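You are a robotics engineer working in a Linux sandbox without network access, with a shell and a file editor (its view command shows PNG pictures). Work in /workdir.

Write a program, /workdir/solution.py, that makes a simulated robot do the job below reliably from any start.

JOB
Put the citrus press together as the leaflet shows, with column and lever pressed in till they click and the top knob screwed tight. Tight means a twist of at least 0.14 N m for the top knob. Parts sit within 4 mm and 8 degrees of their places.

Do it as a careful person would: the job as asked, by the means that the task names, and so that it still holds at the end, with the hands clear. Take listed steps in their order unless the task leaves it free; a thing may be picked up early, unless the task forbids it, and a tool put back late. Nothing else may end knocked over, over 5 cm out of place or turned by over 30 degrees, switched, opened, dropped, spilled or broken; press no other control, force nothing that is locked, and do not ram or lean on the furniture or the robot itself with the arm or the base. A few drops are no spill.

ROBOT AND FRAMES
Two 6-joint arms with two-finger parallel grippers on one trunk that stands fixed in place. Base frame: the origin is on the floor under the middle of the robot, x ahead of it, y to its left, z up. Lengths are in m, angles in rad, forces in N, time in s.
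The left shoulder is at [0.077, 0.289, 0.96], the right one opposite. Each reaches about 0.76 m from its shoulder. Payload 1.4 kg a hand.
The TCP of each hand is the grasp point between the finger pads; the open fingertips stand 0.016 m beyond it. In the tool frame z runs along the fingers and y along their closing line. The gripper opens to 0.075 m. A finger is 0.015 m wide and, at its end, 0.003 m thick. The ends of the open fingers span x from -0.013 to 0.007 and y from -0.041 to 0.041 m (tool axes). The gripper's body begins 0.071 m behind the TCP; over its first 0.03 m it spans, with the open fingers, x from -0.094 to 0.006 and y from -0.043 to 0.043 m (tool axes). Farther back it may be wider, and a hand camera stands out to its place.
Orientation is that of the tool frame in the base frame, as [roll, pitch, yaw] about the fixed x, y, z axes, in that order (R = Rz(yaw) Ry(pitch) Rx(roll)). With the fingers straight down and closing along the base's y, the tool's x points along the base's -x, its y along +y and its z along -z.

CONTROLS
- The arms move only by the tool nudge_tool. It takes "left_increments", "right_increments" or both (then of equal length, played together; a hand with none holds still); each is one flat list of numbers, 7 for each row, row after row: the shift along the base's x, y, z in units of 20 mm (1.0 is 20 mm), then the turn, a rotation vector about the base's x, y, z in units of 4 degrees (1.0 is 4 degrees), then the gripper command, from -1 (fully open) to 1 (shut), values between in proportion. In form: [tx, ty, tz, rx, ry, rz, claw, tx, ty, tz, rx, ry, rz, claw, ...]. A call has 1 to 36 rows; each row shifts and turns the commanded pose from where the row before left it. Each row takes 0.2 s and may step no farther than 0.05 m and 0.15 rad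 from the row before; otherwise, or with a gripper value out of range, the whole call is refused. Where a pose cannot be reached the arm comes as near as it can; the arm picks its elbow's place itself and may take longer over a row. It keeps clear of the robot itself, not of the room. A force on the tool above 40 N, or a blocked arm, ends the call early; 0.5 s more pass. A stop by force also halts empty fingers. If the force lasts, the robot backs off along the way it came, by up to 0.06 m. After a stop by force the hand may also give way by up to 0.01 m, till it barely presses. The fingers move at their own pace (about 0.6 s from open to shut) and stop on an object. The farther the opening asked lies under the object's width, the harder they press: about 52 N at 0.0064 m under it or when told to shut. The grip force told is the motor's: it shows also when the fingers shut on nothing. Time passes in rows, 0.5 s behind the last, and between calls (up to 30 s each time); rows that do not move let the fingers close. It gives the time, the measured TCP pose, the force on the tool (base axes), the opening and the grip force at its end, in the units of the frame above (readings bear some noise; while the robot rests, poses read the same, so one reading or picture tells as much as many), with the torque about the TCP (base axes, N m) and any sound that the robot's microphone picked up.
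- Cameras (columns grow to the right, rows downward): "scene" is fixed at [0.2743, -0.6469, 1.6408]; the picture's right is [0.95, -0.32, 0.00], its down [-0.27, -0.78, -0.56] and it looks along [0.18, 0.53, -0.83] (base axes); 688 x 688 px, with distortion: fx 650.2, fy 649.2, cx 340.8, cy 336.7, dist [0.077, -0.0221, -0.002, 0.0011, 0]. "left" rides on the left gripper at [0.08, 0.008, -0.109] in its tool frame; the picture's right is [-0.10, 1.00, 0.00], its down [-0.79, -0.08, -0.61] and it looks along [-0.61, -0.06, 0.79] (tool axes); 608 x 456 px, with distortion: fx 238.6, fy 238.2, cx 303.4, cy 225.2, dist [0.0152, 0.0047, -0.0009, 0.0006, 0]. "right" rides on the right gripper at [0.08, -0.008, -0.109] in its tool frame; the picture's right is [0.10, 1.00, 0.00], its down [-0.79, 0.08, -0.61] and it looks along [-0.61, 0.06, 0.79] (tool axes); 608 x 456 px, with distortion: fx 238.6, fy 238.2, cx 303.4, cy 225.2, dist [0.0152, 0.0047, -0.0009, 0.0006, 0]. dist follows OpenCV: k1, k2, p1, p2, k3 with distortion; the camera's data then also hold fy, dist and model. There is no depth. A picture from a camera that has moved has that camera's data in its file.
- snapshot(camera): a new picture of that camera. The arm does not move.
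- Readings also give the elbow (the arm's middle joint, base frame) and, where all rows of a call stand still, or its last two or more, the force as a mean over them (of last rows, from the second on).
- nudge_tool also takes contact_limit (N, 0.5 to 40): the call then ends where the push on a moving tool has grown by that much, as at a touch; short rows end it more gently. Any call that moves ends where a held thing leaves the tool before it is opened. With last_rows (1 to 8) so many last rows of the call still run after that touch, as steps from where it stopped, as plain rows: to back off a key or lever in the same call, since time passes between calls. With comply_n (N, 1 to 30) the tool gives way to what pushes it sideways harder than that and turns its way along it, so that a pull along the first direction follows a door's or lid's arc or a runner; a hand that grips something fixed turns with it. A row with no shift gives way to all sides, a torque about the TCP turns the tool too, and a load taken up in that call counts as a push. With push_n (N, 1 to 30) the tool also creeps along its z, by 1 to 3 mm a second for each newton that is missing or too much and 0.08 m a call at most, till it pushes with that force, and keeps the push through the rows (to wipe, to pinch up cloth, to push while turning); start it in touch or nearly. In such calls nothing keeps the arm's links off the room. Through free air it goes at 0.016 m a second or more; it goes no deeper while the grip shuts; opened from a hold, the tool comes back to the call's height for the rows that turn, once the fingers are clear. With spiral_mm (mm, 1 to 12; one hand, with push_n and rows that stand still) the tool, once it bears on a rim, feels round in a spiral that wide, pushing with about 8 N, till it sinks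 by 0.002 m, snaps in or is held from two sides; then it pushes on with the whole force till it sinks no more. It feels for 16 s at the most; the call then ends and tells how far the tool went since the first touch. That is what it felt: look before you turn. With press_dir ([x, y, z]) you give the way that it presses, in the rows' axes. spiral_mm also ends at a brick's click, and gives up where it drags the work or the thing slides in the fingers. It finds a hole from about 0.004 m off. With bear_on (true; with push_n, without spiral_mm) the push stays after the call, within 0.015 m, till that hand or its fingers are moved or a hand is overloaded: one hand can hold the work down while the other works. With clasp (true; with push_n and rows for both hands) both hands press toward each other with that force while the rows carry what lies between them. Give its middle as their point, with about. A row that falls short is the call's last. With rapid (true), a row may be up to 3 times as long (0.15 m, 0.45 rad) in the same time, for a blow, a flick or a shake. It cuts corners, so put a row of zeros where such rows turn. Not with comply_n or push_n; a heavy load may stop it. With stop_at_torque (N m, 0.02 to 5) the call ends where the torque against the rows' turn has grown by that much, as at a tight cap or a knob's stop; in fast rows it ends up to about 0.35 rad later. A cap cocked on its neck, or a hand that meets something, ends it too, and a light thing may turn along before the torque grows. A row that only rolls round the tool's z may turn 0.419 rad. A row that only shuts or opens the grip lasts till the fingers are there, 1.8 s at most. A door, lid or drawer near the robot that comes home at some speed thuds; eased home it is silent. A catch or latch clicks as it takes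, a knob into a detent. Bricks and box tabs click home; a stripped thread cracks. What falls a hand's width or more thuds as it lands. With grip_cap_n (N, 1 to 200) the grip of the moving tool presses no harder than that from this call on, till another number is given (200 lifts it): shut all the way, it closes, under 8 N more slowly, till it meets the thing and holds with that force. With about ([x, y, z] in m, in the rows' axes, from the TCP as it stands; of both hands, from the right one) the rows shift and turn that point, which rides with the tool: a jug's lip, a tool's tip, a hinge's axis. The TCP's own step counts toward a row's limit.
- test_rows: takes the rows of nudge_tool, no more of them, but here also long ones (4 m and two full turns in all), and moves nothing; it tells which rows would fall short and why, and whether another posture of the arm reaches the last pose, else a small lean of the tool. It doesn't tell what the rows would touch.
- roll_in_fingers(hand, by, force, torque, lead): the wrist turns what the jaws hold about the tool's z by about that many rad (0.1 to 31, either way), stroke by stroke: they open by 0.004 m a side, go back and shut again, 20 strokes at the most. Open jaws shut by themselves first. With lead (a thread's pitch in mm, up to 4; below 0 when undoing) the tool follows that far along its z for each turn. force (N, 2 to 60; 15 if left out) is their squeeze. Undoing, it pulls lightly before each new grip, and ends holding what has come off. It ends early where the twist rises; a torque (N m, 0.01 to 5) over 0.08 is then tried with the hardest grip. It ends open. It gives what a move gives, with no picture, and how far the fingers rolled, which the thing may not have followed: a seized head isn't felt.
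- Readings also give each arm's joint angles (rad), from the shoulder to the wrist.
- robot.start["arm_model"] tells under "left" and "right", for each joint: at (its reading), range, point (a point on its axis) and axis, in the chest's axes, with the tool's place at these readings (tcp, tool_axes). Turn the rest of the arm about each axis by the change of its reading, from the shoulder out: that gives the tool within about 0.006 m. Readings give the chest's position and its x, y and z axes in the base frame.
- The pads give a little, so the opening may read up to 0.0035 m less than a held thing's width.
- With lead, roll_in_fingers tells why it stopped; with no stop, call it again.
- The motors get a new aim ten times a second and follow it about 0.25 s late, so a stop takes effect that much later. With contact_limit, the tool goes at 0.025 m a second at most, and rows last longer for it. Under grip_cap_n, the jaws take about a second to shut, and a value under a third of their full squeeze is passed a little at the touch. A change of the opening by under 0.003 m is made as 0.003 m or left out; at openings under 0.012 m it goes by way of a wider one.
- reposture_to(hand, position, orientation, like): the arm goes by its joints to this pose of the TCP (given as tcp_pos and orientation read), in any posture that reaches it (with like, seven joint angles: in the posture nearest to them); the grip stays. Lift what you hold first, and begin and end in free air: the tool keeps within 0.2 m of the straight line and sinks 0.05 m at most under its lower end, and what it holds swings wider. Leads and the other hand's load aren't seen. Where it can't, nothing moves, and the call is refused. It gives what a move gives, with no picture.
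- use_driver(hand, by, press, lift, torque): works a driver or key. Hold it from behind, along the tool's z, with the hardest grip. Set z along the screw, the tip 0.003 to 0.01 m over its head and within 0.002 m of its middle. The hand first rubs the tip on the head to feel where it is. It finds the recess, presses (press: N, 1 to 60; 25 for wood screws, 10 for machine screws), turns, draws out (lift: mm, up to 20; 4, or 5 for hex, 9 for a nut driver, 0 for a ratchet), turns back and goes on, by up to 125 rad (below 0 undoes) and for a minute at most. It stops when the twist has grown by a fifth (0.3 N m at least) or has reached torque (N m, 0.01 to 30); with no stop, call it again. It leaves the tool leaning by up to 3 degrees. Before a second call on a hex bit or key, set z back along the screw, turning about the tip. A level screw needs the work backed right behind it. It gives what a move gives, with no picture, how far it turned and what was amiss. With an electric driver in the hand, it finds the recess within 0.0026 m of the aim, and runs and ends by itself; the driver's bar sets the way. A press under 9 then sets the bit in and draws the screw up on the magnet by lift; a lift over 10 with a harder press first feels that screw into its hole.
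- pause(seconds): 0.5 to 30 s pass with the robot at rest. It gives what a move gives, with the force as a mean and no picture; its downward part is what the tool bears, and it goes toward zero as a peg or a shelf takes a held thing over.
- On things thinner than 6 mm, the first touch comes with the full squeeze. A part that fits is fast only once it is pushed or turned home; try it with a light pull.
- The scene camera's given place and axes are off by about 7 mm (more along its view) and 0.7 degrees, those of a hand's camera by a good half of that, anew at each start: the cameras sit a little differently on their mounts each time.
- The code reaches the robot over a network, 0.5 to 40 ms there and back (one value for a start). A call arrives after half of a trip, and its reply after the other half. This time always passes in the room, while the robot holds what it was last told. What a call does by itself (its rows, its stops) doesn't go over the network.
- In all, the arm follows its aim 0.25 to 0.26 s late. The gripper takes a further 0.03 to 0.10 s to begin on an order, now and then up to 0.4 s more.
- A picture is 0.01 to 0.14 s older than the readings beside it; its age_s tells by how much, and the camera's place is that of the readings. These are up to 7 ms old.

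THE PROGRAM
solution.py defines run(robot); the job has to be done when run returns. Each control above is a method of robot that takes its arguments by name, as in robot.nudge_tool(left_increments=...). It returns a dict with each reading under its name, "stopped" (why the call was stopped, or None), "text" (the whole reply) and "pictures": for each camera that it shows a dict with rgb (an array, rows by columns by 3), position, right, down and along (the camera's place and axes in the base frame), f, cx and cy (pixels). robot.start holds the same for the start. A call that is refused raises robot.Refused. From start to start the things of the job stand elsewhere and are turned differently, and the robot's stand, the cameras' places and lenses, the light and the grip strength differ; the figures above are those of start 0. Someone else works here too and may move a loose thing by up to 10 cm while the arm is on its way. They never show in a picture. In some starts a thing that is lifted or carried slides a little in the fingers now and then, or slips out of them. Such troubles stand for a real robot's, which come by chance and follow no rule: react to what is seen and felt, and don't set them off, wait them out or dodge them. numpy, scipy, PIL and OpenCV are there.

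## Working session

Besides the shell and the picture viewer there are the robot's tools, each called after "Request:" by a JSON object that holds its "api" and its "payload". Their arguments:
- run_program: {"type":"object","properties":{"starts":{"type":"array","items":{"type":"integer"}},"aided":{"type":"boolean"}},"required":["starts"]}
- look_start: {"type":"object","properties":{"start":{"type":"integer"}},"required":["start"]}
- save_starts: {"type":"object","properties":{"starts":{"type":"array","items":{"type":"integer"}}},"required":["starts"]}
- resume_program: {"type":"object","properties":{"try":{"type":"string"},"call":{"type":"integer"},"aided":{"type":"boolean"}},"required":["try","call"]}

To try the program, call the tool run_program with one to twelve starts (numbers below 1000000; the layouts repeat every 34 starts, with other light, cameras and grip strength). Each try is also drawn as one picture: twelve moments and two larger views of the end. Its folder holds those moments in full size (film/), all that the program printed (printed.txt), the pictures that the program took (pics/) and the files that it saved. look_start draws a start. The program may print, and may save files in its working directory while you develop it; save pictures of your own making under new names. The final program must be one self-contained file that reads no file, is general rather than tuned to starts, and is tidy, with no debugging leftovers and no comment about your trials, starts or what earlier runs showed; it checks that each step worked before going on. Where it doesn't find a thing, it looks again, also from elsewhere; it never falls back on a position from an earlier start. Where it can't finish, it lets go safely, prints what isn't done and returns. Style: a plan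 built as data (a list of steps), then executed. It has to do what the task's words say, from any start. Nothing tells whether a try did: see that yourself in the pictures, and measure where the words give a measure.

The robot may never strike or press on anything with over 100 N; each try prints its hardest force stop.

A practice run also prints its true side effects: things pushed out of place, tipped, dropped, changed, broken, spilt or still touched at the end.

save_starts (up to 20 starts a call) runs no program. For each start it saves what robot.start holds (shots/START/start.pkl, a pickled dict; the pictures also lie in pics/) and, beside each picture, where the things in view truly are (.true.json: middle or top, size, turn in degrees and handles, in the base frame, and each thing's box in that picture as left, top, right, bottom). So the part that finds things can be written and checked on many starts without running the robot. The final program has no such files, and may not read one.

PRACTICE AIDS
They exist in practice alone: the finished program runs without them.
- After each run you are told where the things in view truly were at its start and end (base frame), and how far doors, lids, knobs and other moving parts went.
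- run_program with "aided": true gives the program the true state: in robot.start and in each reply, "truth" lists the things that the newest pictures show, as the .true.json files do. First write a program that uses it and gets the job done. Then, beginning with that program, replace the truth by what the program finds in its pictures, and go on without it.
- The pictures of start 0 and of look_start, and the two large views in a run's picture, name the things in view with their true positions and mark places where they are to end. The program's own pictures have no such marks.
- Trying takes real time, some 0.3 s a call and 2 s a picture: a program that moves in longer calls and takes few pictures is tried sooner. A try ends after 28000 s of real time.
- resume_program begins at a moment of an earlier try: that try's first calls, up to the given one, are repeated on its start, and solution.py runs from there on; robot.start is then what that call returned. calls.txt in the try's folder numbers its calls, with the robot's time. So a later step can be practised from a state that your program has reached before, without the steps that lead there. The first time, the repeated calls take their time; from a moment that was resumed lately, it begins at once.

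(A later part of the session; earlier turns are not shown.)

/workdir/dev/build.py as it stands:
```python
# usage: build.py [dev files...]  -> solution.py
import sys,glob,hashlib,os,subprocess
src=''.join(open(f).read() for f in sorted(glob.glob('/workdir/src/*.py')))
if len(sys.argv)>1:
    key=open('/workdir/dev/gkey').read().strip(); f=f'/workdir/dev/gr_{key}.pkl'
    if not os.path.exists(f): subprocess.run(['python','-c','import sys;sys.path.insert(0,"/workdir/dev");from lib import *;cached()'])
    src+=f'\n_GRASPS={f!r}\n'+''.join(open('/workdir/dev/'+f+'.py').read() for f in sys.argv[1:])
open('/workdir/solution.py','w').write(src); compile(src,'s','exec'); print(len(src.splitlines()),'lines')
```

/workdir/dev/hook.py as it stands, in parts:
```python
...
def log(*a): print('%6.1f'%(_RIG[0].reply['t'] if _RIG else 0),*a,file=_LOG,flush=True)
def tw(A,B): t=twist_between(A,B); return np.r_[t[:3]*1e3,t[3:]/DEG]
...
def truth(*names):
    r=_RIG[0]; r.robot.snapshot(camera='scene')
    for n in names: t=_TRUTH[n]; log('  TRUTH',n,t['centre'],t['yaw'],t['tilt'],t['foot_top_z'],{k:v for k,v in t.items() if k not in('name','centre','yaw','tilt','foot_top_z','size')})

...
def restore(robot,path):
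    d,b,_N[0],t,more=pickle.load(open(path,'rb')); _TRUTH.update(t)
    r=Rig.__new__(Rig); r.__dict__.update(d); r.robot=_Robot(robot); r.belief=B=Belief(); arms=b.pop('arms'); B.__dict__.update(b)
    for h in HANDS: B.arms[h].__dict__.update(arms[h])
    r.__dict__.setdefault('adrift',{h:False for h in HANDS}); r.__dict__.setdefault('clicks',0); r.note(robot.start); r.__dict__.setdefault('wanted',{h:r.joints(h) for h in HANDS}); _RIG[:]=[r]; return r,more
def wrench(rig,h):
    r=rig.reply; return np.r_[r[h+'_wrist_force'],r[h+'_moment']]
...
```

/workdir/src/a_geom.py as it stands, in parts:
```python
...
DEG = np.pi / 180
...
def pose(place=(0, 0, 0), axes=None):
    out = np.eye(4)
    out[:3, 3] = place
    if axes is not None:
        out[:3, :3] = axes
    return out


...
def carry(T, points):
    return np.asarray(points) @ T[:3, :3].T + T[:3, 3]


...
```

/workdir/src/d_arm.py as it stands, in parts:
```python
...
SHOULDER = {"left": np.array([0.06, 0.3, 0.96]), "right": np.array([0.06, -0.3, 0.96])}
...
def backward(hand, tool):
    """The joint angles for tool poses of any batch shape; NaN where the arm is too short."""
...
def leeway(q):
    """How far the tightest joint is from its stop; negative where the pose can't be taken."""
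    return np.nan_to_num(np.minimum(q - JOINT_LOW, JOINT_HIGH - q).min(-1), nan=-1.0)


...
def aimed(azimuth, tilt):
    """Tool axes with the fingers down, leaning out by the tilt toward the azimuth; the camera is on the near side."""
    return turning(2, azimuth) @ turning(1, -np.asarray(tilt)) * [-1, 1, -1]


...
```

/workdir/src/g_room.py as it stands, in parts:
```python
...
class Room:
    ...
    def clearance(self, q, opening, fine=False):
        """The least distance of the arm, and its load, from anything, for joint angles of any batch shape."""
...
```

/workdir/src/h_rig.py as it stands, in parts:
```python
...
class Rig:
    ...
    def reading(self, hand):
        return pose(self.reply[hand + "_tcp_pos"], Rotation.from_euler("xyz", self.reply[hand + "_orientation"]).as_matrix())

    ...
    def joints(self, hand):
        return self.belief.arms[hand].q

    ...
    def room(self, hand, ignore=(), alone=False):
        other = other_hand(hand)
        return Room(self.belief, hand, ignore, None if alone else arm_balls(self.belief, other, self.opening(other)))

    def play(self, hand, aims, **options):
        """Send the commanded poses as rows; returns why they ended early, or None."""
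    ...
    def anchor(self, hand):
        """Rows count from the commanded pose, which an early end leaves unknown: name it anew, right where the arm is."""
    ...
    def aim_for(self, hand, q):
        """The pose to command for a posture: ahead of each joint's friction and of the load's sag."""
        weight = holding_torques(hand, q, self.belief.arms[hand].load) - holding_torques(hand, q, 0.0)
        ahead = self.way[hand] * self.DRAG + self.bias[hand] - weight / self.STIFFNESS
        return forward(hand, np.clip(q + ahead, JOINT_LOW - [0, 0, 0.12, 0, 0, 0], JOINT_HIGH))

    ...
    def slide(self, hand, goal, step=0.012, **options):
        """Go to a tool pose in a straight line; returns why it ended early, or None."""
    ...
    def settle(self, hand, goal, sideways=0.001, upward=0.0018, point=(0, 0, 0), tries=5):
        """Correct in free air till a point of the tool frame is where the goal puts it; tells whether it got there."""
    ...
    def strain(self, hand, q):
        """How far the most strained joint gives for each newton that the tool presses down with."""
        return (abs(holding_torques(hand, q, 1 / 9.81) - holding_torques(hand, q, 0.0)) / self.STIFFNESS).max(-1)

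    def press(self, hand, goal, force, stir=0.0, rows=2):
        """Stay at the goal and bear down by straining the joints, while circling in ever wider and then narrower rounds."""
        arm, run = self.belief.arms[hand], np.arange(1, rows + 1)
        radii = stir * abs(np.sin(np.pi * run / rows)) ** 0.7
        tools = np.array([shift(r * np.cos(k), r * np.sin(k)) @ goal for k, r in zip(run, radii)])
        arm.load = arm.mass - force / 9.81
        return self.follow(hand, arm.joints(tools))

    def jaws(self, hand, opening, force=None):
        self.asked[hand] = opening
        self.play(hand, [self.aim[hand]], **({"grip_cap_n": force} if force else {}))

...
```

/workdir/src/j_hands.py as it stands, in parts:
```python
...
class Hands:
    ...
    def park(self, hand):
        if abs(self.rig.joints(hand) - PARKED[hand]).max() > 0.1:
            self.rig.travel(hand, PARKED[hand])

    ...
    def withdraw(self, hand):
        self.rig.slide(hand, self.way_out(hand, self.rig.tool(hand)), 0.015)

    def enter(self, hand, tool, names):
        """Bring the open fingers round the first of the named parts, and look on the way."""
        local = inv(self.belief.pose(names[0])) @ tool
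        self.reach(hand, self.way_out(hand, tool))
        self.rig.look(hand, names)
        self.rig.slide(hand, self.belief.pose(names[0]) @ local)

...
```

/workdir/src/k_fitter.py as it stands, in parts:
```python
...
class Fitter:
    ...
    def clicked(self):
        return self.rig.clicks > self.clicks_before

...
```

```bash
cd /workdir; dev/lg 028 sweep; tail -22 runs/028_start3/moves.txt | cut -c1-200
```

```text
 479.8 sweep ('left', (-90, 60), array([ 0., -6., 11.]), 480, 345) cpu 3.5
 493.4 settle True [-1.4 0.5 -0.7 0.1 0. 0.2] bias [ 0.9 -5.4 11.5 -6.1 -1.8 0.7] calls 1
 493.4 to go 36.73869422080261
 544.4 settle True [-0.7 0. -0. 0.2 0.2 -0. ] bias [ 3.3 3.8 -2.7 -2.8 -4.8 0.9] calls 2
 544.4 to go 27.503066038143754
 594.6 settle True [-0.9 -0.5 -1. -0.1 -0.1 -0.1] bias [ 3.3 3.8 -2.7 -2.8 -4.8 0.9] calls 0
 594.6 to go 19.14042744405391
 644.2 settle True [-0.7 -0.3 -1.3 0.3 0. -0.2] bias [ 5.7 3. -4.3 -2.2 -5.8 4.6] calls 1
 644.2 to go 10.324185065513909
 702.2 settle True [ 0.2 0.6 -1.4 0.3 0.2 0.2] bias [ 6.9 1. -2.8 -1.5 -5.2 4.3] calls 1
 702.2 to go 0.7459635731850863
 718.8 tight True 0.05 0.58 23.19999999999998
 722.9 TRUTH knob [0.486, -0.028, 0.974] 73.0 0 [0.962, 0.986] {}
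 723.9 CHECKPOINT knob 454
 723.9 ===== lever
 723.9 best lever right cost 2.1 final True w 22 at [ -0. 12. 114.5] pick (-75, 0) place (32, 91) [494.9 -65.4] calls 0
 738.9 settle True [-0.2 -0.2 -1.3 -0. 0.2 -0. ] bias [ 0.7 0. 2.4 -3.4 -1.2 -2.5] calls 2
 741.6 take lever opening 21.4 inhand [-0.2 -2.4 -0.7 0.3 0. -0.3] F [-8. 1. -0.9] dz 9.1 calls 12
 741.6 best lever right cost 0.0 final True w 22 at [ -0.2 9.6 113.8] pick (-75, 0) place (32, 91) [494.9 -65.4] calls 0
 754.5 watch True [-160.3 216.9 72.1] calls 1
 757.4 settle True [ 0. -0.6 -0.8 -0.1 -0.1 -0.2] bias [-2. 2.9 -2.5 -5.2 2.6 -0.9] calls 3
 758.3 z 20 off [ 1.3 -0.5 22.1 -0. -0.2 -0.1] F [-0.7 0.9 1.6] push 0
 759.2 z 15 off [-6.2 -2.3 8.3 -0.9 1.9 -0. ] F [ 0. -0.1 -3.2] push 2
 760.2 z 1 off [-2. -0.7 -0. 0. 0.5 0. ] F [-3. -1.1 0.8] push 0
 761.1 z 0 off [-1.9 -0.4 0.2 -0.1 0.1 0. ] F [ 0. -0.4 3.3] push 4
 762.0 REPLY 481 {'stopped': 'stopped in row 2 (right hand): the arm was blocked; the commanded pose is now the measured one'}
 764.2 bear_down clicked False most 11 off [-1.8 -1.2 1.7 0.6 -1. -0.1] calls 3
 767.2 z 0 off [-0.2 0.2 -0.4 1.2 -0.3 -0.3] F 
 767.2 TRUTH lever [0.493, -0.066, 0.985] 12.0 2 [0.913, 1.056] {}
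 768.8 CHECKPOINT lever 489
461 461 r 3 [-0.241  1.119  1.016  0.929  0.09   1.093] dq [  4.3   3.1   7.6 -10.3   2.1   1.1] F [-8.6  2.8  1.9 -0.1 -0.1 -0.1] op 35.7 
462 462 r 1 [-0.238  1.115  1.023  0.923  0.088  1.095] dq [ 2.2 -8.6 12.  -8.9  2.  -0.6] F [ 2.1  0.  -0.3 -0.  -0.1  0. ] op 35.7 
463 463 r 1 [-0.24   1.112  1.034  0.923  0.087  1.093] dq [ 0.8 -9.2  8.1 -9.6  5.  -3.2] F [ 7.  -2.5 -0.8  0.   0.1  0. ] op 35.7 
464 464 r 1 [-0.24   1.111  1.04   0.918  0.09   1.094] dq [ 0.8 -7.8  2.5 -4.6  2.3 -3.5] F [ 2.4 -0.5  0.8  0.   0.   0. ] op 21.4 
465 465 r 6 [-0.237  1.021  0.972  1.079  0.089  1.095] dq [ -2.1  -9.9 -17.2   8.9   4.5  -4.4] F [-8.   1.  -0.9 -0.  -0.1  0. ] op 21.4 
467 467 r 30 [ 0.443  0.081  2.226 -0.679  0.112  0.   ] dq [  1.1 -11.   -2.6 -15.    5.6  -6.1] F [ 1.5  0.7 -0.1  0.   0.  -0. ] op 21.4 
469 469 r 1 [ 0.441  0.099  2.258 -0.747  0.115 -0.   ] dq [ -1.9   5.4  -4.1 -30.6   7.   -4.6] F [ 0.7  0.5  1.2 -0.1  0.1 -0. ] op 21.4 
470 470 l 18 [-0.547 -0.055  2.015  0.158 -0.307  0.165] dq [ 15.    7.   -0.2  -5.6 -21.    7.8] F [-0.7  0.4 -1.6  0.   0.  -0. ] op 50.4 
473 473 r 1 [ 0.44   0.108  2.269 -0.754  0.113 -0.003] dq [ -3.2   4.   -8.5 -26.5  10.7  -5.3] F [-2.1 -0.6 -2.7  0.  -0.1 -0. ] op 21.4 
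474 474 r 1 [ 0.443  0.112  2.266 -0.756  0.12  -0.005] dq [ -6.2   0.8 -11.7 -23.7   6.2  -3. ] F [-0.7 -1.1  2.8 -0.1  0.1  0. ] op 21.4 
475 475 r 1 [ 0.44   0.111  2.267 -0.757  0.115 -0.005] dq [ -4.7  -4.8 -13.5 -17.2   6.1   1.8] F [ 0.6  1.3 -1.   0.  -0.   0. ] op 21.4 
476 476 r 2 [ 0.438  0.117  2.266 -0.766  0.118 -0.005] dq [ -3.    4.4  -0.8 -31.3   7.4   4.3] F [-0.7  0.9  1.6 -0.1  0.1 -0.1] op 21.4 
477 477 r 2 [ 0.441  0.123  2.281 -0.744  0.117 -0.003] dq [-2.6  5.4 -3.2 -2.8  6.7  2.5] F [ 0.  -0.1 -3.2  0.1 -0.1 -0. ] op 21.4 
478 478 r 2 [ 0.439  0.161  2.311 -0.845  0.119  0.001] dq [ -1.2   4.8  -6.4 -35.7   3.7  -1.6] F [-3.  -1.1  0.8 -0.1  0.1 -0.1] op 21.4 
479 479 r 2 [ 0.442  0.164  2.315 -0.849  0.116 -0.004] dq [-2.5 28.6 12.5 40.7  2.4 -3.4] F [ 0.  -0.4  3.3  0.   0.   0. ] op 21.4 
480 480 r 2 [ 0.44   0.168  2.319 -0.861  0.118 -0.005] dq [-2.8 40.2 20.6 83.7  3.6 -0.9] F [-0.8 -0.7  5.3 -0.1  0.2 -0. ] op 21.4 
481 482 r 2 [ 0.44   0.169  2.327 -0.897  0.115 -0.001] dq [ -2.8  58.9  31.9 182.9   5.5  -1.4] F [ 2.1  0.8 -1.4  0.  -0.   0. ] op 21.4 stopped in row 2 (right hand): the arm was blocked; the comm
483 483 r 1 [ 0.438  0.171  2.328 -0.897  0.118  0.001] dq [ 2.7 -0.5 -0.6  3.5 -2.7 -2.1] F [ 0.6  1.  -2.9  0.  -0.2 -0.1] op 21.4 
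484 484 r 1 [ 0.44   0.172  2.328 -0.897  0.118  0.   ] dq [ 0.5 -1.5 -0.5  3.3 -3.5 -1.3] F [-0.4  0.9 -0.2 -0.  -0.  -0. ] op 35.2 
485 485 r 4 [ 0.414 -0.032  2.565 -0.937  0.146  0.   ] dq [-0.3 -6.1  2.8  5.1  0.3  1.8] F [ 3.1  3.1 -0.9 -0.   0.1 -0. ] op 35.2 
490 490 l 18 [ 0.343 -0.46   1.896  1.412  0.009 -0.017] dq [16.1  5.6 -1.3 -9.3 -9.6 18.3] F [ 0.9  0.2 -1.5  0.   0.  -0. ] op 50.4 
491 491 r 22 [-0.344 -0.45   1.901  1.4   -0.008  0.01 ] dq [-8.  -5.4 -2.6  4.3  4.  -7.7] F [-0.2 -0.1 -1.2 -0.  -0.  -0. ] op 35.2 
```

View /workdir/runs/028_start3/film.png

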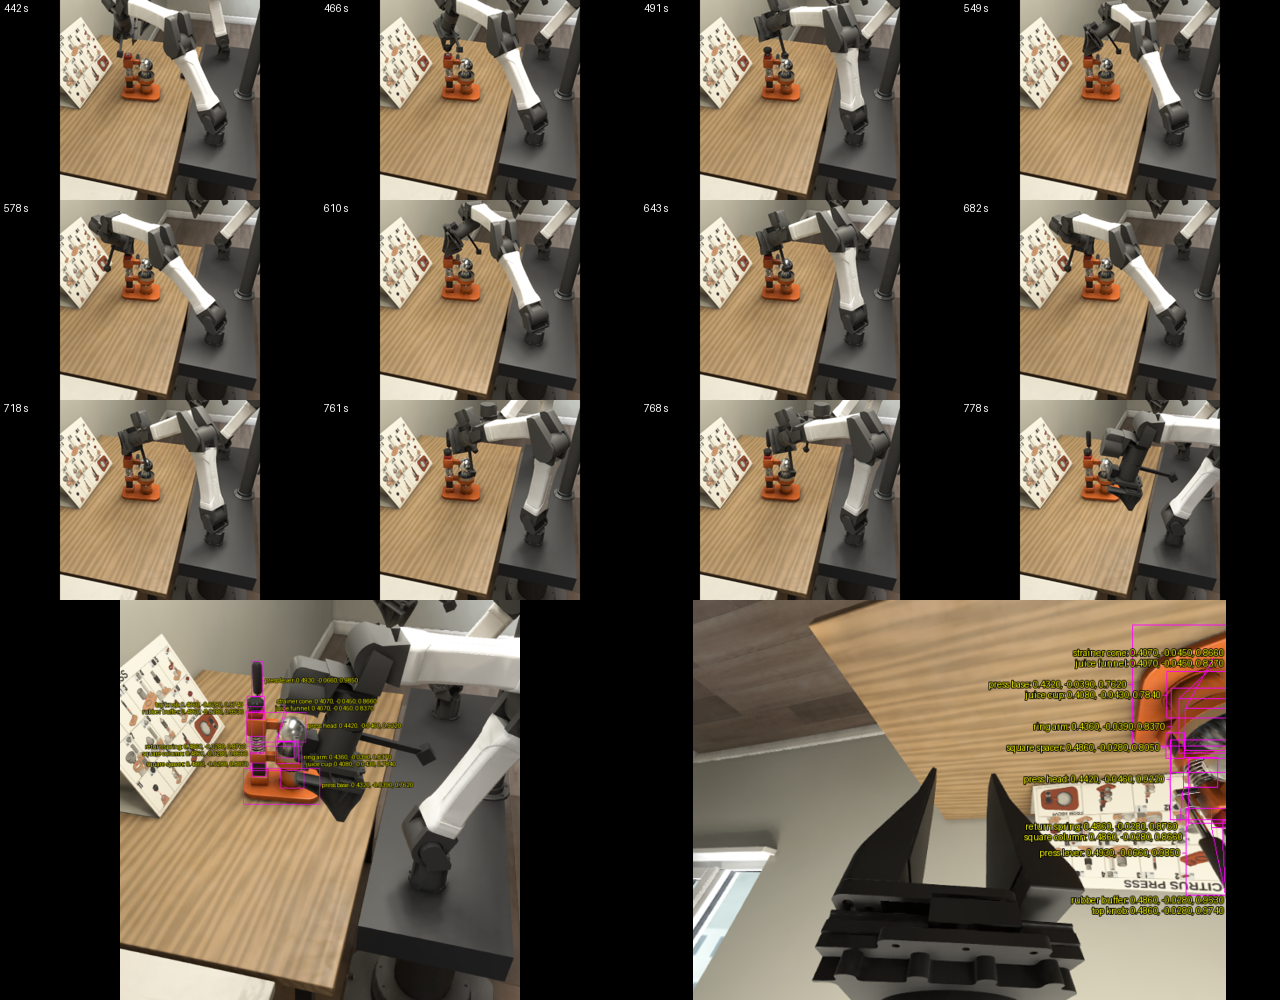

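```bash
cd /workdir; grep -l blocked runs/*/moves.txt runs/*/log.txt runs/*/printed.txt 2>/dev/null; grep -h -B2 blocked runs/*/moves.txt | cut -c1-190; grep -h -B3 blocked runs/0[01]*/log.txt runs/0[01]*/printed.txt | cut -c1-220 | head -40; grep -h "bear_down\|snap" runs/*/log.txt | cut -c1-150
```

```text
runs/021_start8/moves.txt
runs/028_start3/moves.txt
runs/021_start8/log.txt
runs/028_start3/log.txt
55 55 r 2 [ 0.486  0.632  1.069  0.887 -0.007  0.002] dq [  0.  151.4 111.9 202.6  -0.3  -3.8] F [-0.8 -1.2 24.7  0.   0.   0. ] op 6.7 
56 56 r 2 [ 0.487  0.634  1.071  0.886 -0.007  0.002] dq [ -2.3 162.8 123.9 223.4  -0.6  -4.4] F [ 1.7  0.6 27.6  0.   0.1 -0. ] op 6.7 
57 57 r 2 [ 0.485  0.606  1.075  0.862 -0.009  0.003] dq [ -2.1 209.8 135.6 267.4   0.6  -4.8] F [-0.1  0.   5.6  0.1 -0.1 -0. ] op 6.7 stopped in row 2 (right hand): the arm was blocked; th
--
479 479 r 2 [ 0.442  0.164  2.315 -0.849  0.116 -0.004] dq [-2.5 28.6 12.5 40.7  2.4 -3.4] F [ 0.  -0.4  3.3  0.   0.   0. ] op 21.4 
480 480 r 2 [ 0.44   0.168  2.319 -0.861  0.118 -0.005] dq [-2.8 40.2 20.6 83.7  3.6 -0.9] F [-0.8 -0.7  5.3 -0.1  0.2 -0. ] op 21.4 
481 482 r 2 [ 0.44   0.169  2.327 -0.897  0.115 -0.001] dq [ -2.8  58.9  31.9 182.9   5.5  -1.4] F [ 2.1  0.8 -1.4  0.  -0.   0. ] op 21.4 stopped in row 2 (right hand): the arm was blocked;
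 101.6   REPLY 62 {'heard': 'snap'}
 112.4   REPLY 81 {'heard': 'snap'}
  87.4   REPLY 47 {'heard': 'snap'}
  89.5   REPLY 48 {'heard': 'snap'}
  89.0   REPLY 51 {'heard': 'snap'}
  91.5   REPLY 56 {'heard': 'snap'}
  85.1   REPLY 46 {'heard': 'snap'}
 764.2 bear_down clicked False most 11 off [-1.8 -1.2  1.7  0.6 -1.  -0.1] cpu 0.0 calls 3
```

```bash
cd /workdir; ls runs/028_start3/cp*; echo "028_start3 454" > dev/cp; cat > dev/e9.py <<'E'
def _bd(s,hand,goal,strain):
    rig=s.rig
    for force in np.arange(5,24,1.0):
        e=rig.press(hand,goal,force); log('force',force,'strain %.3f'%(force*rig.strain(hand,rig.joints(hand))),tw(rig.reading(hand),rig.aim[hand]),wrench(rig,hand),e)
        if e or s.clicked(): break
    truth('lever')
    for share in (0.6,0.3,0): rig.press(hand,goal,share*force)
Fitter.bear_down=_bd
E
python dev/build.py hook aid e8 e9; tail -5 runs/028_start3/calls.txt | cut -c1-150
```

```text
runs/028_start3/cp_454.pkl
runs/028_start3/cp_489.pkl
1944 lines
487 767.5 s snapshot
488 767.8 s snapshot
489 768.8 s pause
490 773.0 s nudge_tool
491 778.0 s nudge_tool
```

Request:
{"api": "resume_program", "payload": {"try": "028_start3", "call": 454, "aided": true}}

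```text
start 3: the program ran to its end; ended at 792 s after 45 calls; force stops 0; side effects: none; picture: runs/029_start3/film.png
truly, at the start (base frame, m): press base middle [0.432, -0.039, 0.762], turned -79.0 degrees; juice cup middle [0.432, -0.217, 0.766], turned 128.0 degrees; square spacer middle [0.46, 0.1, 0.76], turned -71.0 degrees; ring arm middle [0.384, 0.249, 0.753], turned 176.0 degrees; juice funnel middle [0.257, -0.044, 0.761], turned 10.0 degrees; strainer cone middle [0.542, -0.185, 0.76], turned 159.0 degrees; return spring middle [0.619, 0.085, 0.764], turned 47.0 degrees; press head middle [0.413, -0.349, 0.762], turned 12.0 degrees; rubber buffer middle [0.537, 0.166, 0.748], turned -112.0 degrees; square column middle [0.272, 0.222, 0.75], turned 104.0 degrees; top knob middle [0.249, -0.24, 0.752], turned 52.0 degrees; press lever middle [0.539, -0.325, 0.751], turned -166.0 degrees
truly, at the end (base frame, m): press base middle [0.432, -0.039, 0.762], turned -78.0 degrees; juice cup middle [0.408, -0.043, 0.784], turned 131.0 degrees; square spacer middle [0.486, -0.028, 0.805], turned -78.0 degrees; ring arm middle [0.436, -0.039, 0.837], turned -78.0 degrees; juice funnel middle [0.407, -0.045, 0.837], turned -20.0 degrees; strainer cone middle [0.407, -0.045, 0.866], turned 163.0 degrees; return spring middle [0.486, -0.028, 0.876], turned -13.0 degrees; press head middle [0.442, -0.045, 0.922], turned -78.0 degrees; rubber buffer middle [0.486, -0.028, 0.953], turned -168.0 degrees; square column middle [0.486, -0.028, 0.866], turned -78.0 degrees; top knob middle [0.486, -0.028, 0.974], turned 73.0 degrees; press lever middle [0.493, -0.066, 0.984], turned 11.0 degrees
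```

```bash
cd /workdir; dev/lg 029 watch; grep -B4 -A2 blocked runs/029_start3/moves.txt | cut -c1-200
```

```text
 755.3 watch True [-161.2 217.5 71.9] calls 1
 756.6 settle True [-0.6 -0. -1. 0.1 -0.2 0.1] bias [ 0.6 2.5 1.4 -6.8 0. 0.5] calls 1
 757.5 z 20 off [ 0.1 0.3 20.2 0. -0.1 -0.1] F [-0.3 -0.6 -0.2] push 0
 758.4 z 15 off [-0. 0.1 19.9 0.1 -0.4 -0. ] F [-0.8 0.4 2.2] push 2
 759.4 z 15 off [ 0.3 0.1 20.2 0.1 -0.4 -0. ] F [-1. 0.4 3.8] push 3
 761.1 z 15 off [-0.4 1. 20.1 0.1 -0.4 0. ] F [-0.2 -0.3 3.3] push 3
 763.2 z 15 off [-0.6 0.5 20.2 0.1 -0.4 0. ] F [-1.9 -0.7 1.3] push 3
 765.8 z 15 off [ 0.7 0.3 20.5 0.5 -0.5 0. ] F [0. 0.1 2.9] push 4
 769.5 z 15 off [-8.6 -4.5 0.6 -1.2 2.8 -0.3] F [0.9 0. 1.3] push 4
 770.4 z 0 off [-2.1 -1.9 -0.3 0. 0.1 0.2] F [-0.9 -0.6 3.5] push 4
 771.4 force 5.0 strain 0.085 [ -6.6 -4. -39.1 -3.3 6.3 -0.2] [-1.7 -0.5 5.5 -0. 0.1 0. ] None
 772.3 force 6.0 strain 0.101 [-10.2 -5.1 -49.1 -4.1 8.2 -0. ] [-1.6 -0.6 5.5 -0. 0.1 -0. ] None
 773.2 force 7.0 strain 0.118 [-13.3 -6.4 -58.4 -4.9 9.9 0. ] [-1.9 -0.4 5.6 -0. 0.1 0. ] None
 773.2 REPLY 485 {'stopped': 'stopped in row 2 (right hand): the arm was blocked; the commanded pose is now the measured one'}
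 775.4 force 8.0 strain 0.136 [ 1.5 0.8 9. 0.5 -1.5 -0.1] [ 1.7 0.9 -2.3 0. -0.1 -0. ] stopped in row 2 (right hand): the arm was blocked; the commanded pose is now the m
 775.4 TRUTH lever [0.492, -0.066, 0.987] 10.0 2 [0.915, 1.058] {}
 781.4 z 0 off [-0.4 -0. -0.4 0.8 0. -0.1] F 
 781.4 TRUTH lever [0.493, -0.066, 0.984] 11.0 1 [0.913, 1.056] {}
 782.9 CHECKPOINT lever 497
481 481 r 2 [ 0.435  0.165  2.325 -0.865  0.127 -0.   ] dq [-0.9 28.6 12.6 46.  -0.5 -3.9] F [-0.9 -0.6  3.5 -0.   0.2 -0.1] op 21.2 
482 482 r 2 [ 0.439  0.171  2.33  -0.884  0.122  0.001] dq [ 0.5 31.5 12.2 81.7 -5.1 -5. ] F [-1.7 -0.5  5.5 -0.   0.1  0. ] op 21.2 
483 483 r 2 [ 0.439  0.173  2.33  -0.886  0.118 -0.   ] dq [  0.   36.4  18.1 105.3  -0.7  -4.2] F [-1.6 -0.6  5.5 -0.   0.1 -0. ] op 21.2 
484 484 r 2 [ 0.439  0.175  2.333 -0.894  0.119 -0.001] dq [  0.1  40.9  21.3 131.4  -0.3  -3. ] F [-1.9 -0.4  5.6 -0.   0.1  0. ] op 21.2 
485 486 r 2 [ 0.438  0.175  2.334 -0.916  0.12   0.006] dq [  1.5  47.7  26.9 171.7  -2.7 -10.6] F [ 1.7  0.9 -2.3  0.  -0.1 -0. ] op 21.2 stopped in row 2 (right hand): the arm was blocked; the comm
488 488 r 2 [ 0.44   0.175  2.32  -0.876  0.119 -0.   ] dq [ 2.5 17.9 16.5 80.8 -4.6 -4.5] F [-0.8 -0.5  2.6  0.  -0.1  0. ] op 21.2 
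489 489 r 2 [ 0.44   0.174  2.317 -0.871  0.119 -0.001] dq [ 2.6  2.3  4.3 32.  -5.4 -3.8] F [-0.1  1.   0.   0.1 -0.1 -0. ] op 21.2 
```

```bash
cd /workdir; echo "028_start3 489" > dev/cp; cat > dev/e9.py <<'E'
def run(robot):
    f=open('/workdir/dev/cp').read().split(); rig,more=restore(robot,f'/workdir/runs/{f[0]}/cp_{f[1]}.pkl'); B=rig.belief; F=Fitter(rig,more['area']); H=F.hands; h='right'
    H.park('left'); rig.jaws(h,0.04,200)
    for tilt in (80,65,52,40,30):
        top=carry(B.pose('lever'),(0,0,0.108)); axes=aimed(np.arctan2(*(top-SHOULDER[h])[1::-1]),tilt*DEG)
        tool=pose(top-axes@(-0.003,0,0.004),axes); q=B.arms[h].joints(tool); log('TILT',tilt,leeway(q),rig.room(h).clearance(q,0.04,True))
        if leeway(q)<0: continue
        H.enter(h,tool,['lever']); rig.settle(h,tool,tries=3); rig.jaws(h,0.0); goal=rig.tool(h); q0=rig.joints(h)
        for force in np.arange(3,27,1.5):
            e=rig.press(h,goal,force); log('force',force,'dq',(backward(h,rig.aim[h])-rig.joints(h))[1:4]*1e3,'moved',(rig.joints(h)-q0)[1:4]*1e3,tw(goal,rig.tool(h))[:3],wrench(rig,h)[:3],(e or '')[:0])
            if e: break
        else:
            for share in (0.6,0.3,0): rig.press(h,goal,share*force)
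        rig.jaws(h,0.04); H.withdraw(h); truth('lever')
E
python dev/build.py hook aid e9
```

```text
1937 lines
```

Request:
{"api": "resume_program", "payload": {"try": "028_start3", "call": 489, "aided": true}}

```text
start 3: the program ran to its end; ended at 876 s after 107 calls; force stops 0; side effects: none; picture: runs/030_start3/film.png
truly, at the start (base frame, m): press base middle [0.432, -0.039, 0.762], turned -79.0 degrees; juice cup middle [0.432, -0.217, 0.766], turned 128.0 degrees; square spacer middle [0.46, 0.1, 0.76], turned -71.0 degrees; ring arm middle [0.384, 0.249, 0.753], turned 176.0 degrees; juice funnel middle [0.257, -0.044, 0.761], turned 10.0 degrees; strainer cone middle [0.542, -0.185, 0.76], turned 159.0 degrees; return spring middle [0.619, 0.085, 0.764], turned 47.0 degrees; press head middle [0.413, -0.349, 0.762], turned 12.0 degrees; rubber buffer middle [0.537, 0.166, 0.748], turned -112.0 degrees; square column middle [0.272, 0.222, 0.75], turned 104.0 degrees; top knob middle [0.249, -0.24, 0.752], turned 52.0 degrees; press lever middle [0.539, -0.325, 0.751], turned -166.0 degrees
truly, at the end (base frame, m): press base middle [0.432, -0.039, 0.762], turned -78.0 degrees; juice cup middle [0.408, -0.043, 0.784], turned 131.0 degrees; square spacer middle [0.486, -0.028, 0.805], turned -78.0 degrees; ring arm middle [0.436, -0.038, 0.838], turned -78.0 degrees; juice funnel middle [0.407, -0.045, 0.837], turned -20.0 degrees; strainer cone middle [0.407, -0.045, 0.866], turned 163.0 degrees; return spring middle [0.486, -0.028, 0.876], turned -14.0 degrees; press head middle [0.442, -0.045, 0.922], turned -78.0 degrees; rubber buffer middle [0.486, -0.028, 0.953], turned -168.0 degrees; square column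 middle [0.486, -0.028, 0.866], turned -78.0 degrees; top knob middle [0.486, -0.028, 0.974], turned 73.0 degrees; press lever middle [0.493, -0.066, 0.983], turned 20.0 degrees; press leaflet middle [0.769, -0.062, 0.873], turned -90.0 degrees
```

```bash
cd /workdir; dev/lg 030 | cut -c1-130
```

```text
 774.6 TILT 80 0.8843110724497487 0.008500000461935997
 779.9 settle True [-0.4 0.4 -0.2 0. -0.1 0.1] bias [ 1.3 0.5 -2.5 0.9 1.2 -0.5] calls 1
 781.7 force 3.0 dq [22.3 12. 60.2] moved [ 2.7 3.2 -4.5] [ 0.3 -0.1 0.1] [-0.2 0. 5.2] 
 782.6 force 4.5 dq [30.9 21.4 84. ] moved [ 2.7 3.1 -2.4] [ 0.3 -0. 0.5] [-0.1 0.2 6. ] 
 783.5 force 6.0 dq [ 40.6 29.5 111.8] moved [ 3.6 4.6 -4.8] [0.2 0.3 0.8] [-0.8 -1.1 7. ] 
 784.5 force 7.5 dq [ 47.9 37.9 142.8] moved [ 6.1 5.8 -10.6] [0.9 0.1 1.2] [ 1.2 -0.3 7.7] 
 784.5 REPLY 501 {'stopped': 'stopped in row 2 (right hand): the arm was blocked; the commanded pose is now the measured one'}
 786.6 force 9.0 dq [-0.9 0. 0. ] moved [ 5.2 10.5 -35.8] [ 1.5 -0.6 1. ] [-2.2 -0.7 -1.4] 
 788.9 TRUTH lever [0.493, -0.066, 0.984] 13.0 1 [0.913, 1.056] {}
 788.9 TILT 65 1.157068079320188 0.008500000461935997
 793.6 settle True [ 0.3 -0.3 -0.5 -0. 0.2 -0. ] bias [-1. 1.7 -2.1 -3.3 -0.4 -0.6] calls 1
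 795.4 force 3.0 dq [22.4 17.4 39.6] moved [ 3.5 -2.3 2.9] [ 1.2 -0.9 0.3] [-0.6 -0.2 3.9] 
 796.3 force 4.5 dq [28.9 24.3 69.8] moved [ 3.4 3. -4.3] [0.8 0.3 0.1] [1. 0.1 7.8] 
 797.2 force 6.0 dq [36.4 32.7 88.7] moved [ 4.3 1.6 -1.8] [1.1 0.1 0.6] [-2.7 -1.8 5.7] 
 798.2 force 7.5 dq [ 43.8 42.3 107.5] moved [4.9 0.5 0.7] [ 1.3 -0. 1. ] [-3.5 -1.1 7.1] 
 799.1 force 9.0 dq [ 53.6 45.1 138.2] moved [ 3.4 7.4 -8.7] [ 1.4 -0.2 1.3] [-1.3 -1.4 10.1] 
 800.0 force 10.5 dq [ 66.5 55.6 156.8] moved [ 4.5 5.8 -6.2] [1.4 0.4 1.7] [-2.1 -1.3 10.6] 
 800.0 REPLY 517 {'stopped': 'stopped in row 2 (right hand): the arm was blocked; the commanded pose is now the measured one'}
 802.2 force 12.0 dq [ 0.2 -0.3 0.2] moved [ 3. 6.7 -21.9] [ 2.1 0. -0.1] [ 0. 0.3 -0.5] 
 804.5 TRUTH lever [0.492, -0.066, 0.984] 20.0 2 [0.913, 1.056] {}
 804.5 TILT 52 1.0832651579510704 0.008500000461935997
 808.9 settle True [ 0.5 -0.5 0.3 0. -0.1 -0.2] bias [-1.5 -0. 0.4 -3.7 -0.1 -0.1] calls 1
 810.7 force 3.0 dq [21.3 21.3 26.1] moved [ 2.7 -3.8 5.2] [ 0.5 -0.2 0.7] [1.5 0.8 5.1] 
 811.6 force 4.5 dq [31.2 24.7 48. ] moved [ 1.2 3.7 -2.9] [ 0.7 -0.2 0.2] [ 0.7 -0.6 5.5] 
 812.6 force 6.0 dq [40.3 31.8 68.6] moved [ 2.8 2.1 -0.9] [ 0.9 -0.1 0.4] [-1.5 -1.4 5.5] 
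 813.5 force 7.5 dq [50.7 36.3 88.6] moved [ 1.9 5.3 -4.3] [0.7 0.5 0.6] [-0.9 -1.4 8.2] 
 814.4 force 9.0 dq [ 61.3 42.2 106.6] moved [ 0.8 8. -5.8] [0.7 0.3 0.9] [-2. -0.4 10.2] 
 815.3 force 10.5 dq [ 67.1 56.7 116.7] moved [4.5 2. 0.6] [ 1.6 -0.6 1.2] [-1.3 -1. 11.7] 
 815.3 REPLY 533 {'heard': 'snap'}
 816.3 force 12.0 dq [ 75.8 62.7 134.6] moved [ 5.3 4.7 -1. ] [1.3 0. 0.6] [-3. -2. 11.5] 
 817.2 force 13.5 dq [ 87.3 65.5 156.5] moved [ 3.3 10.4 -6.7] [ 1.5 -0.3 0.7] [-2.6 -1.9 15. ] 
 818.1 force 15.0 dq [ 94.7 74.8 170.9] moved [ 5.3 9.6 -4.9] [ 1.7 -0.4 0.4] [-2.9 -2.6 14.7] 
 819.0 force 16.5 dq [104.1 80.5 190.8] moved [ 5.4 12.4 -8.8] [1.9 0.1 0.4] [-1.4 -1.8 17.1] 
 819.0 REPLY 537 {'stopped': 'stopped in row 2 (right hand): the arm was blocked; the commanded pose is now the measured one'}
 821.2 force 18.0 dq [ 0.2 -0.8 0.6] moved [ -0.8 18.4 -33.8] [ 2.4 0.6 -1.7] [-2. -1.4 -0.3] 
 823.5 TRUTH lever [0.493, -0.066, 0.983] 19.0 1 [0.912, 1.054] {}
 823.5 TILT 40 0.6876408474982444 0.008500000461935997
 827.9 settle True [ 0.9 0.1 0.4 0.3 -0.2 -0.1] bias [-2.4 -1.6 2.5 -4.4 1.3 0.5] calls 1
 829.7 force 3.0 dq [23.8 11.7 21.3] moved [-1.4 4.5 -2.1] [ 0.2 -0.7 0.3] [0.3 1.2 4.5] 
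 830.6 force 4.5 dq [31.4 21.4 35. ] moved [0.4 2.2 0.5] [ 0.4 -0.7 0.4] [ 0.4 -0.4 4.4] 
 831.6 force 6.0 dq [43. 25.2 50.6] moved [-1.7 6.1 -3.4] [0. 0.2 1. ] [4.4 1.8 9.9] 
 832.5 force 7.5 dq [51.2 32.7 61.6] moved [-0.5 6.2 -2.8] [ 0.4 -0.3 0.8] [-0.3 0.4 8. ] 
 833.4 force 9.0 dq [63.1 35.2 76.9] moved [-2.9 11.4 -6.5] [ 0.1 -0. 1. ] [ 0.1 -0.7 10.8] 
 834.3 force 10.5 dq [73. 41.3 89.4] moved [-3.4 12.9 -7.5] [ 0.4 -0.3 1.3] [ 0.4 -0.8 12.3] 
 835.3 force 12.0 dq [ 82.3 48.7 101.2] moved [-3.3 13.1 -7.9] [0.2 0.5 1.7] [ 1.6 -0.4 14.7] 
 836.2 force 13.5 dq [ 88.3 62.1 107.2] moved [ 0.2 7.3 -2.5] [ 0.7 -0. 2. ] [-3. -3.2 13.1] 
 837.1 force 15.0 dq [ 94.6 73.9 113.3] moved [3.3 3. 2.6] [0.6 0.3 1.9] [-2.9 -2.9 14.3] 
 838.0 force 16.5 dq [106.1 75.6 129.3] moved [ 1.3 8.9 -2.2] [ 0.8 -0.2 1.9] [-4.3 -1.3 15.2] 
 839.0 force 18.0 dq [114.8 83.3 137.9] moved [1.9 8.7 0.3] [0.4 0. 1.8] [-2.3 -1.5 18.7] 
 839.9 force 19.5 dq [126.3 81.1 151.6] moved [-0.2 18.5 -2.3] [-0.4 -1. -0.1] [-2.3 -3. 19.7] 
 840.8 force 21.0 dq [131.3 86.2 164.3] moved [ 4.2 20.9 -4.1] [ 0.2 -1.5 -2.4] [-1.7 -2.2 21.7] 
 841.7 force 22.5 dq [138. 87.7 180.9] moved [ 7. 26.9 -9.9] [ 0.6 -1.3 -4.7] [-4.4 -2.6 19.9] 
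 842.6 force 24.0 dq [142.5 103. 184.7] moved [11.8 19.1 -2.9] [ 0.9 -1.2 -4.5] [-3.3 -2. 23.6] 
 843.6 force 25.5 dq [154.3 105. 200.4] moved [ 9.4 24.5 -7.9] [ 1.1 -1.4 -4.3] [-2.2 -2.3 24.7] 
 849.0 TRUTH lever [0.493, -0.066, 0.983] 19.0 1 [0.912, 1.054] {}
 849.0 TILT 30 0.3146901158615425 0.008555385284125805
 854.4 settle True [-0.5 0.5 1.3 -0.2 -0.3 -0.1] bias [ 0.7 -2.5 -0.8 -2.4 -2.2 -0.1] calls 2
 856.4 force 3.0 dq [18.8 13.6 13.7] moved [ 2.5 -3.1 2.6] [0.1 0.3 0.4] [-0.1 -0.5 3.5] 
 857.4 force 4.5 dq [25.5 25.8 16.5] moved [ 4.3 -5.4 5.1] [ 0.3 -0.1 0.5] [-0.1 0.3 4.1] 
 858.3 force 6.0 dq [44.6 7.5 35.8] moved [ -8.8 19.9 -13. ] [-0.1 -0.3 0.6] [-0.1 -0.4 6. ] 
 859.2 force 7.5 dq [50.8 23.4 41.1] moved [-1.1 6.3 -3.2] [ 0.3 -0.1 0.9] [-0.5 -0.5 7.3] 
 860.1 force 9.0 dq [65.7 18.1 56.4] moved [ -6.5 18. -11.5] [-0. 0.1 0.9] [ 1.1 0.7 10.5] 
 861.1 force 10.5 dq [72. 29.1 60. ] moved [-3.4 13.5 -8.1] [ 0.4 -0.3 0.9] [-1. -1.2 10.9] 
 862.0 force 12.0 dq [84.1 30.3 69.5] moved [ -6. 18.7 -10.7] [-0. 0. 1.2] [-0.5 -1.5 12.5] 
 862.9 force 13.5 dq [85.9 49.4 68.2] moved [ 1.6 6.1 -2.6] [ 0.9 -0.5 1.3] [-0.6 -0.6 13.7] 
 863.8 force 15.0 dq [96.8 52.1 77.3] moved [ 0.1 9.9 -4.9] [ 0.6 -0.1 1.5] [-0.3 -1.6 15.7] 
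 864.7 force 16.5 dq [98. 72.9 73.8] moved [ 8.3 -4.5 5.3] [0.9 0.2 1.7] [-1.1 -2.3 17.2] 
 865.7 force 18.0 dq [114.7 69. 89.5] moved [ 1.1 9.7 -3.8] [ 0.9 -0.6 1.8] [-0.9 -2.1 19.6] 
 866.6 force 19.5 dq [126.3 63.5 98.8] moved [-1.1 17.6 -6.5] [ 0.4 -1. 0.9] [-0.8 -1.6 20.5] 
 867.5 force 21.0 dq [134.8 69. 105. ] moved [-0.2 18.4 -6.3] [ 0.5 -1.2 0.6] [-1.8 -2. 19.8] 
 868.4 force 22.5 dq [143. 74. 112.] moved [ 0.9 19.8 -6.8] [ 0.5 -1.3 0.1] [-1. -3. 21.9] 
 869.4 force 24.0 dq [147.2 86.8 115.2] moved [ 6.2 13.5 -3.7] [ 1.2 -1.2 -0.2] [ 0.8 -2.3 25.1] 
 870.3 force 25.5 dq [149.2 91.4 118.6] moved [13.5 15.3 -0.8] [ 0.8 -1.4 -4.2] [-1.1 -2.8 25.1] 
 875.5 TRUTH lever [0.493, -0.066, 0.983] 20.0 1 [0.912, 1.054] {}
```

```bash
cd /workdir; cat > dev/e9.py <<'E'
def run(robot):
    f=open('/workdir/dev/cp').read().split(); rig,more=restore(robot,f'/workdir/runs/{f[0]}/cp_{f[1]}.pkl'); B=rig.belief; F=Fitter(rig,more['area']); H=F.hands; h='right'; arm=B.arms[h]
    H.park('left'); rig.jaws(h,0.04,200)
    for tilt,mode in ((80,'comply'),(80,'push'),(80,'plain')):
        top=carry(B.pose('lever'),(0,0,0.108)); axes=aimed(np.arctan2(*(top-SHOULDER[h])[1::-1]),tilt*DEG)
        tool=pose(top-axes@(-0.003,0,0.004),axes); q=B.arms[h].joints(tool); log('TILT',tilt,mode)
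        H.enter(h,tool,['lever']); rig.settle(h,tool,tries=3); rig.jaws(h,0.0); goal=rig.tool(h); q0=rig.joints(h)
        def lead(force):
            arm.load=-force/9.81; return rig.aim_for(h,arm.joints(goal))
        for force in (6,9,12,15):
            opts={'comply':dict(comply_n=30),'push':dict(push_n=force,press_dir=[0,0,-1]),'plain':{}}[mode]
            ramp=np.r_[np.linspace(0,force,6)[1:],force-0.2,force]
            if mode=='plain': ramp=np.r_[force/2,force,force/2,0]
            e=rig.play(h,[lead(f) for f in ramp],**opts); log('force',force,'dq',(backward(h,rig.aim[h])-rig.joints(h))[1:4]*1e3,'moved',(rig.joints(h)-q0)[1:4]*1e3,tw(goal,rig.tool(h))[:3],wrench(rig,h)[:3],(e or '')[:0])
            rig.anchor(h); log('   after',tw(goal,rig.tool(h))[:3],wrench(rig,h)[:3]); rig.slide(h,goal)
            if e and mode!='plain': break
        rig.jaws(h,0.04); H.withdraw(h); truth('lever')
E
python dev/build.py hook aid e9
```

```text
1940 lines
```

Request:
{"api": "resume_program", "payload": {"try": "028_start3", "call": 489, "aided": true}}

```text
start 3: the program ran to its end; ended at 827 s after 54 calls; force stops 0; side effects: none; picture: runs/031_start3/film.png
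truly, at the start (base frame, m): press base middle [0.432, -0.039, 0.762], turned -79.0 degrees; juice cup middle [0.432, -0.217, 0.766], turned 128.0 degrees; square spacer middle [0.46, 0.1, 0.76], turned -71.0 degrees; ring arm middle [0.384, 0.249, 0.753], turned 176.0 degrees; juice funnel middle [0.257, -0.044, 0.761], turned 10.0 degrees; strainer cone middle [0.542, -0.185, 0.76], turned 159.0 degrees; return spring middle [0.619, 0.085, 0.764], turned 47.0 degrees; press head middle [0.413, -0.349, 0.762], turned 12.0 degrees; rubber buffer middle [0.537, 0.166, 0.748], turned -112.0 degrees; square column middle [0.272, 0.222, 0.75], turned 104.0 degrees; top knob middle [0.249, -0.24, 0.752], turned 52.0 degrees; press lever middle [0.539, -0.325, 0.751], turned -166.0 degrees
truly, at the end (base frame, m): press base middle [0.432, -0.039, 0.762], turned -78.0 degrees; juice cup middle [0.408, -0.043, 0.784], turned 131.0 degrees; square spacer middle [0.486, -0.028, 0.805], turned -78.0 degrees; ring arm middle [0.436, -0.039, 0.837], turned -78.0 degrees; juice funnel middle [0.407, -0.045, 0.837], turned -20.0 degrees; strainer cone middle [0.407, -0.045, 0.866], turned 163.0 degrees; return spring middle [0.486, -0.028, 0.877], turned -14.0 degrees; press head middle [0.442, -0.046, 0.922], turned -78.0 degrees; rubber buffer middle [0.486, -0.028, 0.954], turned -168.0 degrees; square column middle [0.486, -0.028, 0.866], turned -78.0 degrees; top knob middle [0.486, -0.028, 0.974], turned 73.0 degrees; press lever middle [0.493, -0.067, 0.983], turned 14.0 degrees; press leaflet middle [0.769, -0.062, 0.873], turned -90.0 degrees
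```

```bash
cd /workdir; dev/lg 031 | cut -c1-170
```

```text
 774.3 TILT 80 comply
 780.9 settle False [ 0.7 -2.1 -1.1 -0.2 0.2 -0.2] bias [-1.9 0.9 -2.5 0.1 0.3 -1. ] calls 3
 783.7 force 6 dq [ 38.9 28. 114.6] moved [ 2.2 7.7 -8.7] [ 0.5 -1.1 1.1] [-4. -0.6 4.9] 
 784.5 after [-0.7 0.9 -0.4] [-4.3 -1.1 0.8]
 785.2 REPLY 502 {'stopped': 'stopped in row 7 (right hand): the arm was blocked; the commanded pose is now the measured one'}
 788.4 force 9 dq [-0.3 2.8 -6.2] moved [ 1.2 10.4 -28.6] [-0.1 0.9 1.3] [0.4 0.9 0.3] 
 789.1 after [-0.1 0.9 1.2] [0.6 0. 0.9]
 792.2 TRUTH lever [0.493, -0.066, 0.984] 13.0 1 [0.913, 1.056] {}
 792.2 TILT 80 push
 795.8 settle True [ 0.2 -0.2 0.4 -0.2 -0.1 0.3] bias [-2.6 0.7 -0.7 -5.8 5.1 -0.5] calls 1
 798.7 force 6 dq [ 33.5 19.3 137.9] moved [ 11.1 16.7 -45.4] [1.3 0.7 1.1] [-3. -2.6 5.4] 
 799.5 after [ 1. 0.8 -0. ] [-2.9 -3. 0.3]
 800.3 REPLY 517 {'stopped': 'stopped in row 7 (right hand): the arm was blocked; the commanded pose is now the measured one'}
 803.4 force 9 dq [-0.2 -0.5 1. ] moved [ 13. 29.8 -94.3] [2. 0.5 2. ] [ 0.2 0.6 -0.8] 
 804.1 after [2. 0.5 1.9] [ 0. 1.1 -0.2]
 807.2 TRUTH lever [0.492, -0.066, 0.985] 14.0 2 [0.913, 1.056] {}
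 807.2 TILT 80 plain
 810.9 settle True [ 0.2 0.3 -0.4 -0. -0. -0. ] bias [-0.3 -0.2 -0.5 -6. 2.2 -1.1] calls 1
 813.3 force 6 dq [ 3.2 -4.4 -3.7] moved [ 1.6 1.9 -6.3] [ 0.4 -0.3 -0.2] [ 0.8 -0.4 3.3] 
 814.0 after [ 0.6 -0.7 -0.3] [ 0.3 -0.6 -0.2]
 816.1 force 9 dq [-6.2 -4.7 13.4] moved [ 1.8 2.7 -9.3] [0.3 0.2 0. ] [ 0. -1.3 -2. ] 
 816.8 after [ 0.5 -0.3 -0.3] [ 0. -0.7 -0.3]
 819.6 force 12 dq [ -3. -10.7 18.2] moved [ -2. 8.9 -14.2] [ 0.2 -2. 0.3] [ 0.6 0.8 -2.8] 
 820.3 after [ 0.6 -2.6 -0. ] [0.1 0.1 0.3]
 821.0 REPLY 538 {'heard': 'snap'}
 823.2 force 15 dq [ 2.1 -13.6 24. ] moved [ 1.3 11.5 -20. ] [ 0.4 -2.3 -1.2] [-1. -0.6 0.2] 
 823.9 after [ 0.7 -2.4 -1.5] [0.9 1. 0.7]
 826.9 TRUTH lever [0.493, -0.067, 0.983] 14.0 2 [0.912, 1.055] {}
```

```bash
cd /workdir
cat dev/mont.py; python dev/mont.py v/a.png 3 0.62 $(for s in 1 4 9 13 18 22; do echo shots/$s/pics/000_scene.png; done) 2>&1 | tail -1; ls shots/1/pics
```

```text
import sys, cv2, numpy as np
# usage: mont.py out cols scale files... (file may be path@x0,y0,x1,y1)
out=sys.argv[1]; cols=int(sys.argv[2]); sc=float(sys.argv[3]); ims=[]
for f in sys.argv[4:]:
    p,*c=f.split('@'); im=cv2.imread(p)
    if c: x0,y0,x1,y1=map(int,c[0].split(',')); im=im[y0:y1,x0:x1]
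    im=cv2.resize(im,None,fx=sc,fy=sc,interpolation=cv2.INTER_CUBIC if sc>1 else cv2.INTER_AREA)
    cv2.putText(im,p.split('/')[-1][:-4],(3,14),0,0.5,(0,255,0),1); ims.append(im)
H=max(i.shape[0] for i in ims); W=max(i.shape[1] for i in ims)
ims=[np.pad(i,((0,H-i.shape[0]),(0,W-i.shape[1]),(0,0))) for i in ims]
while len(ims)%cols: ims.append(ims[0]*0)
cv2.imwrite(out,np.vstack([np.hstack(ims[i:i+cols]) for i in range(0,len(ims),cols)]))
000_left.json
000_left.png
000_left.true.json
000_right.json
000_right.png
000_right.true.json
000_scene.json
000_scene.png
000_scene.true.json
```

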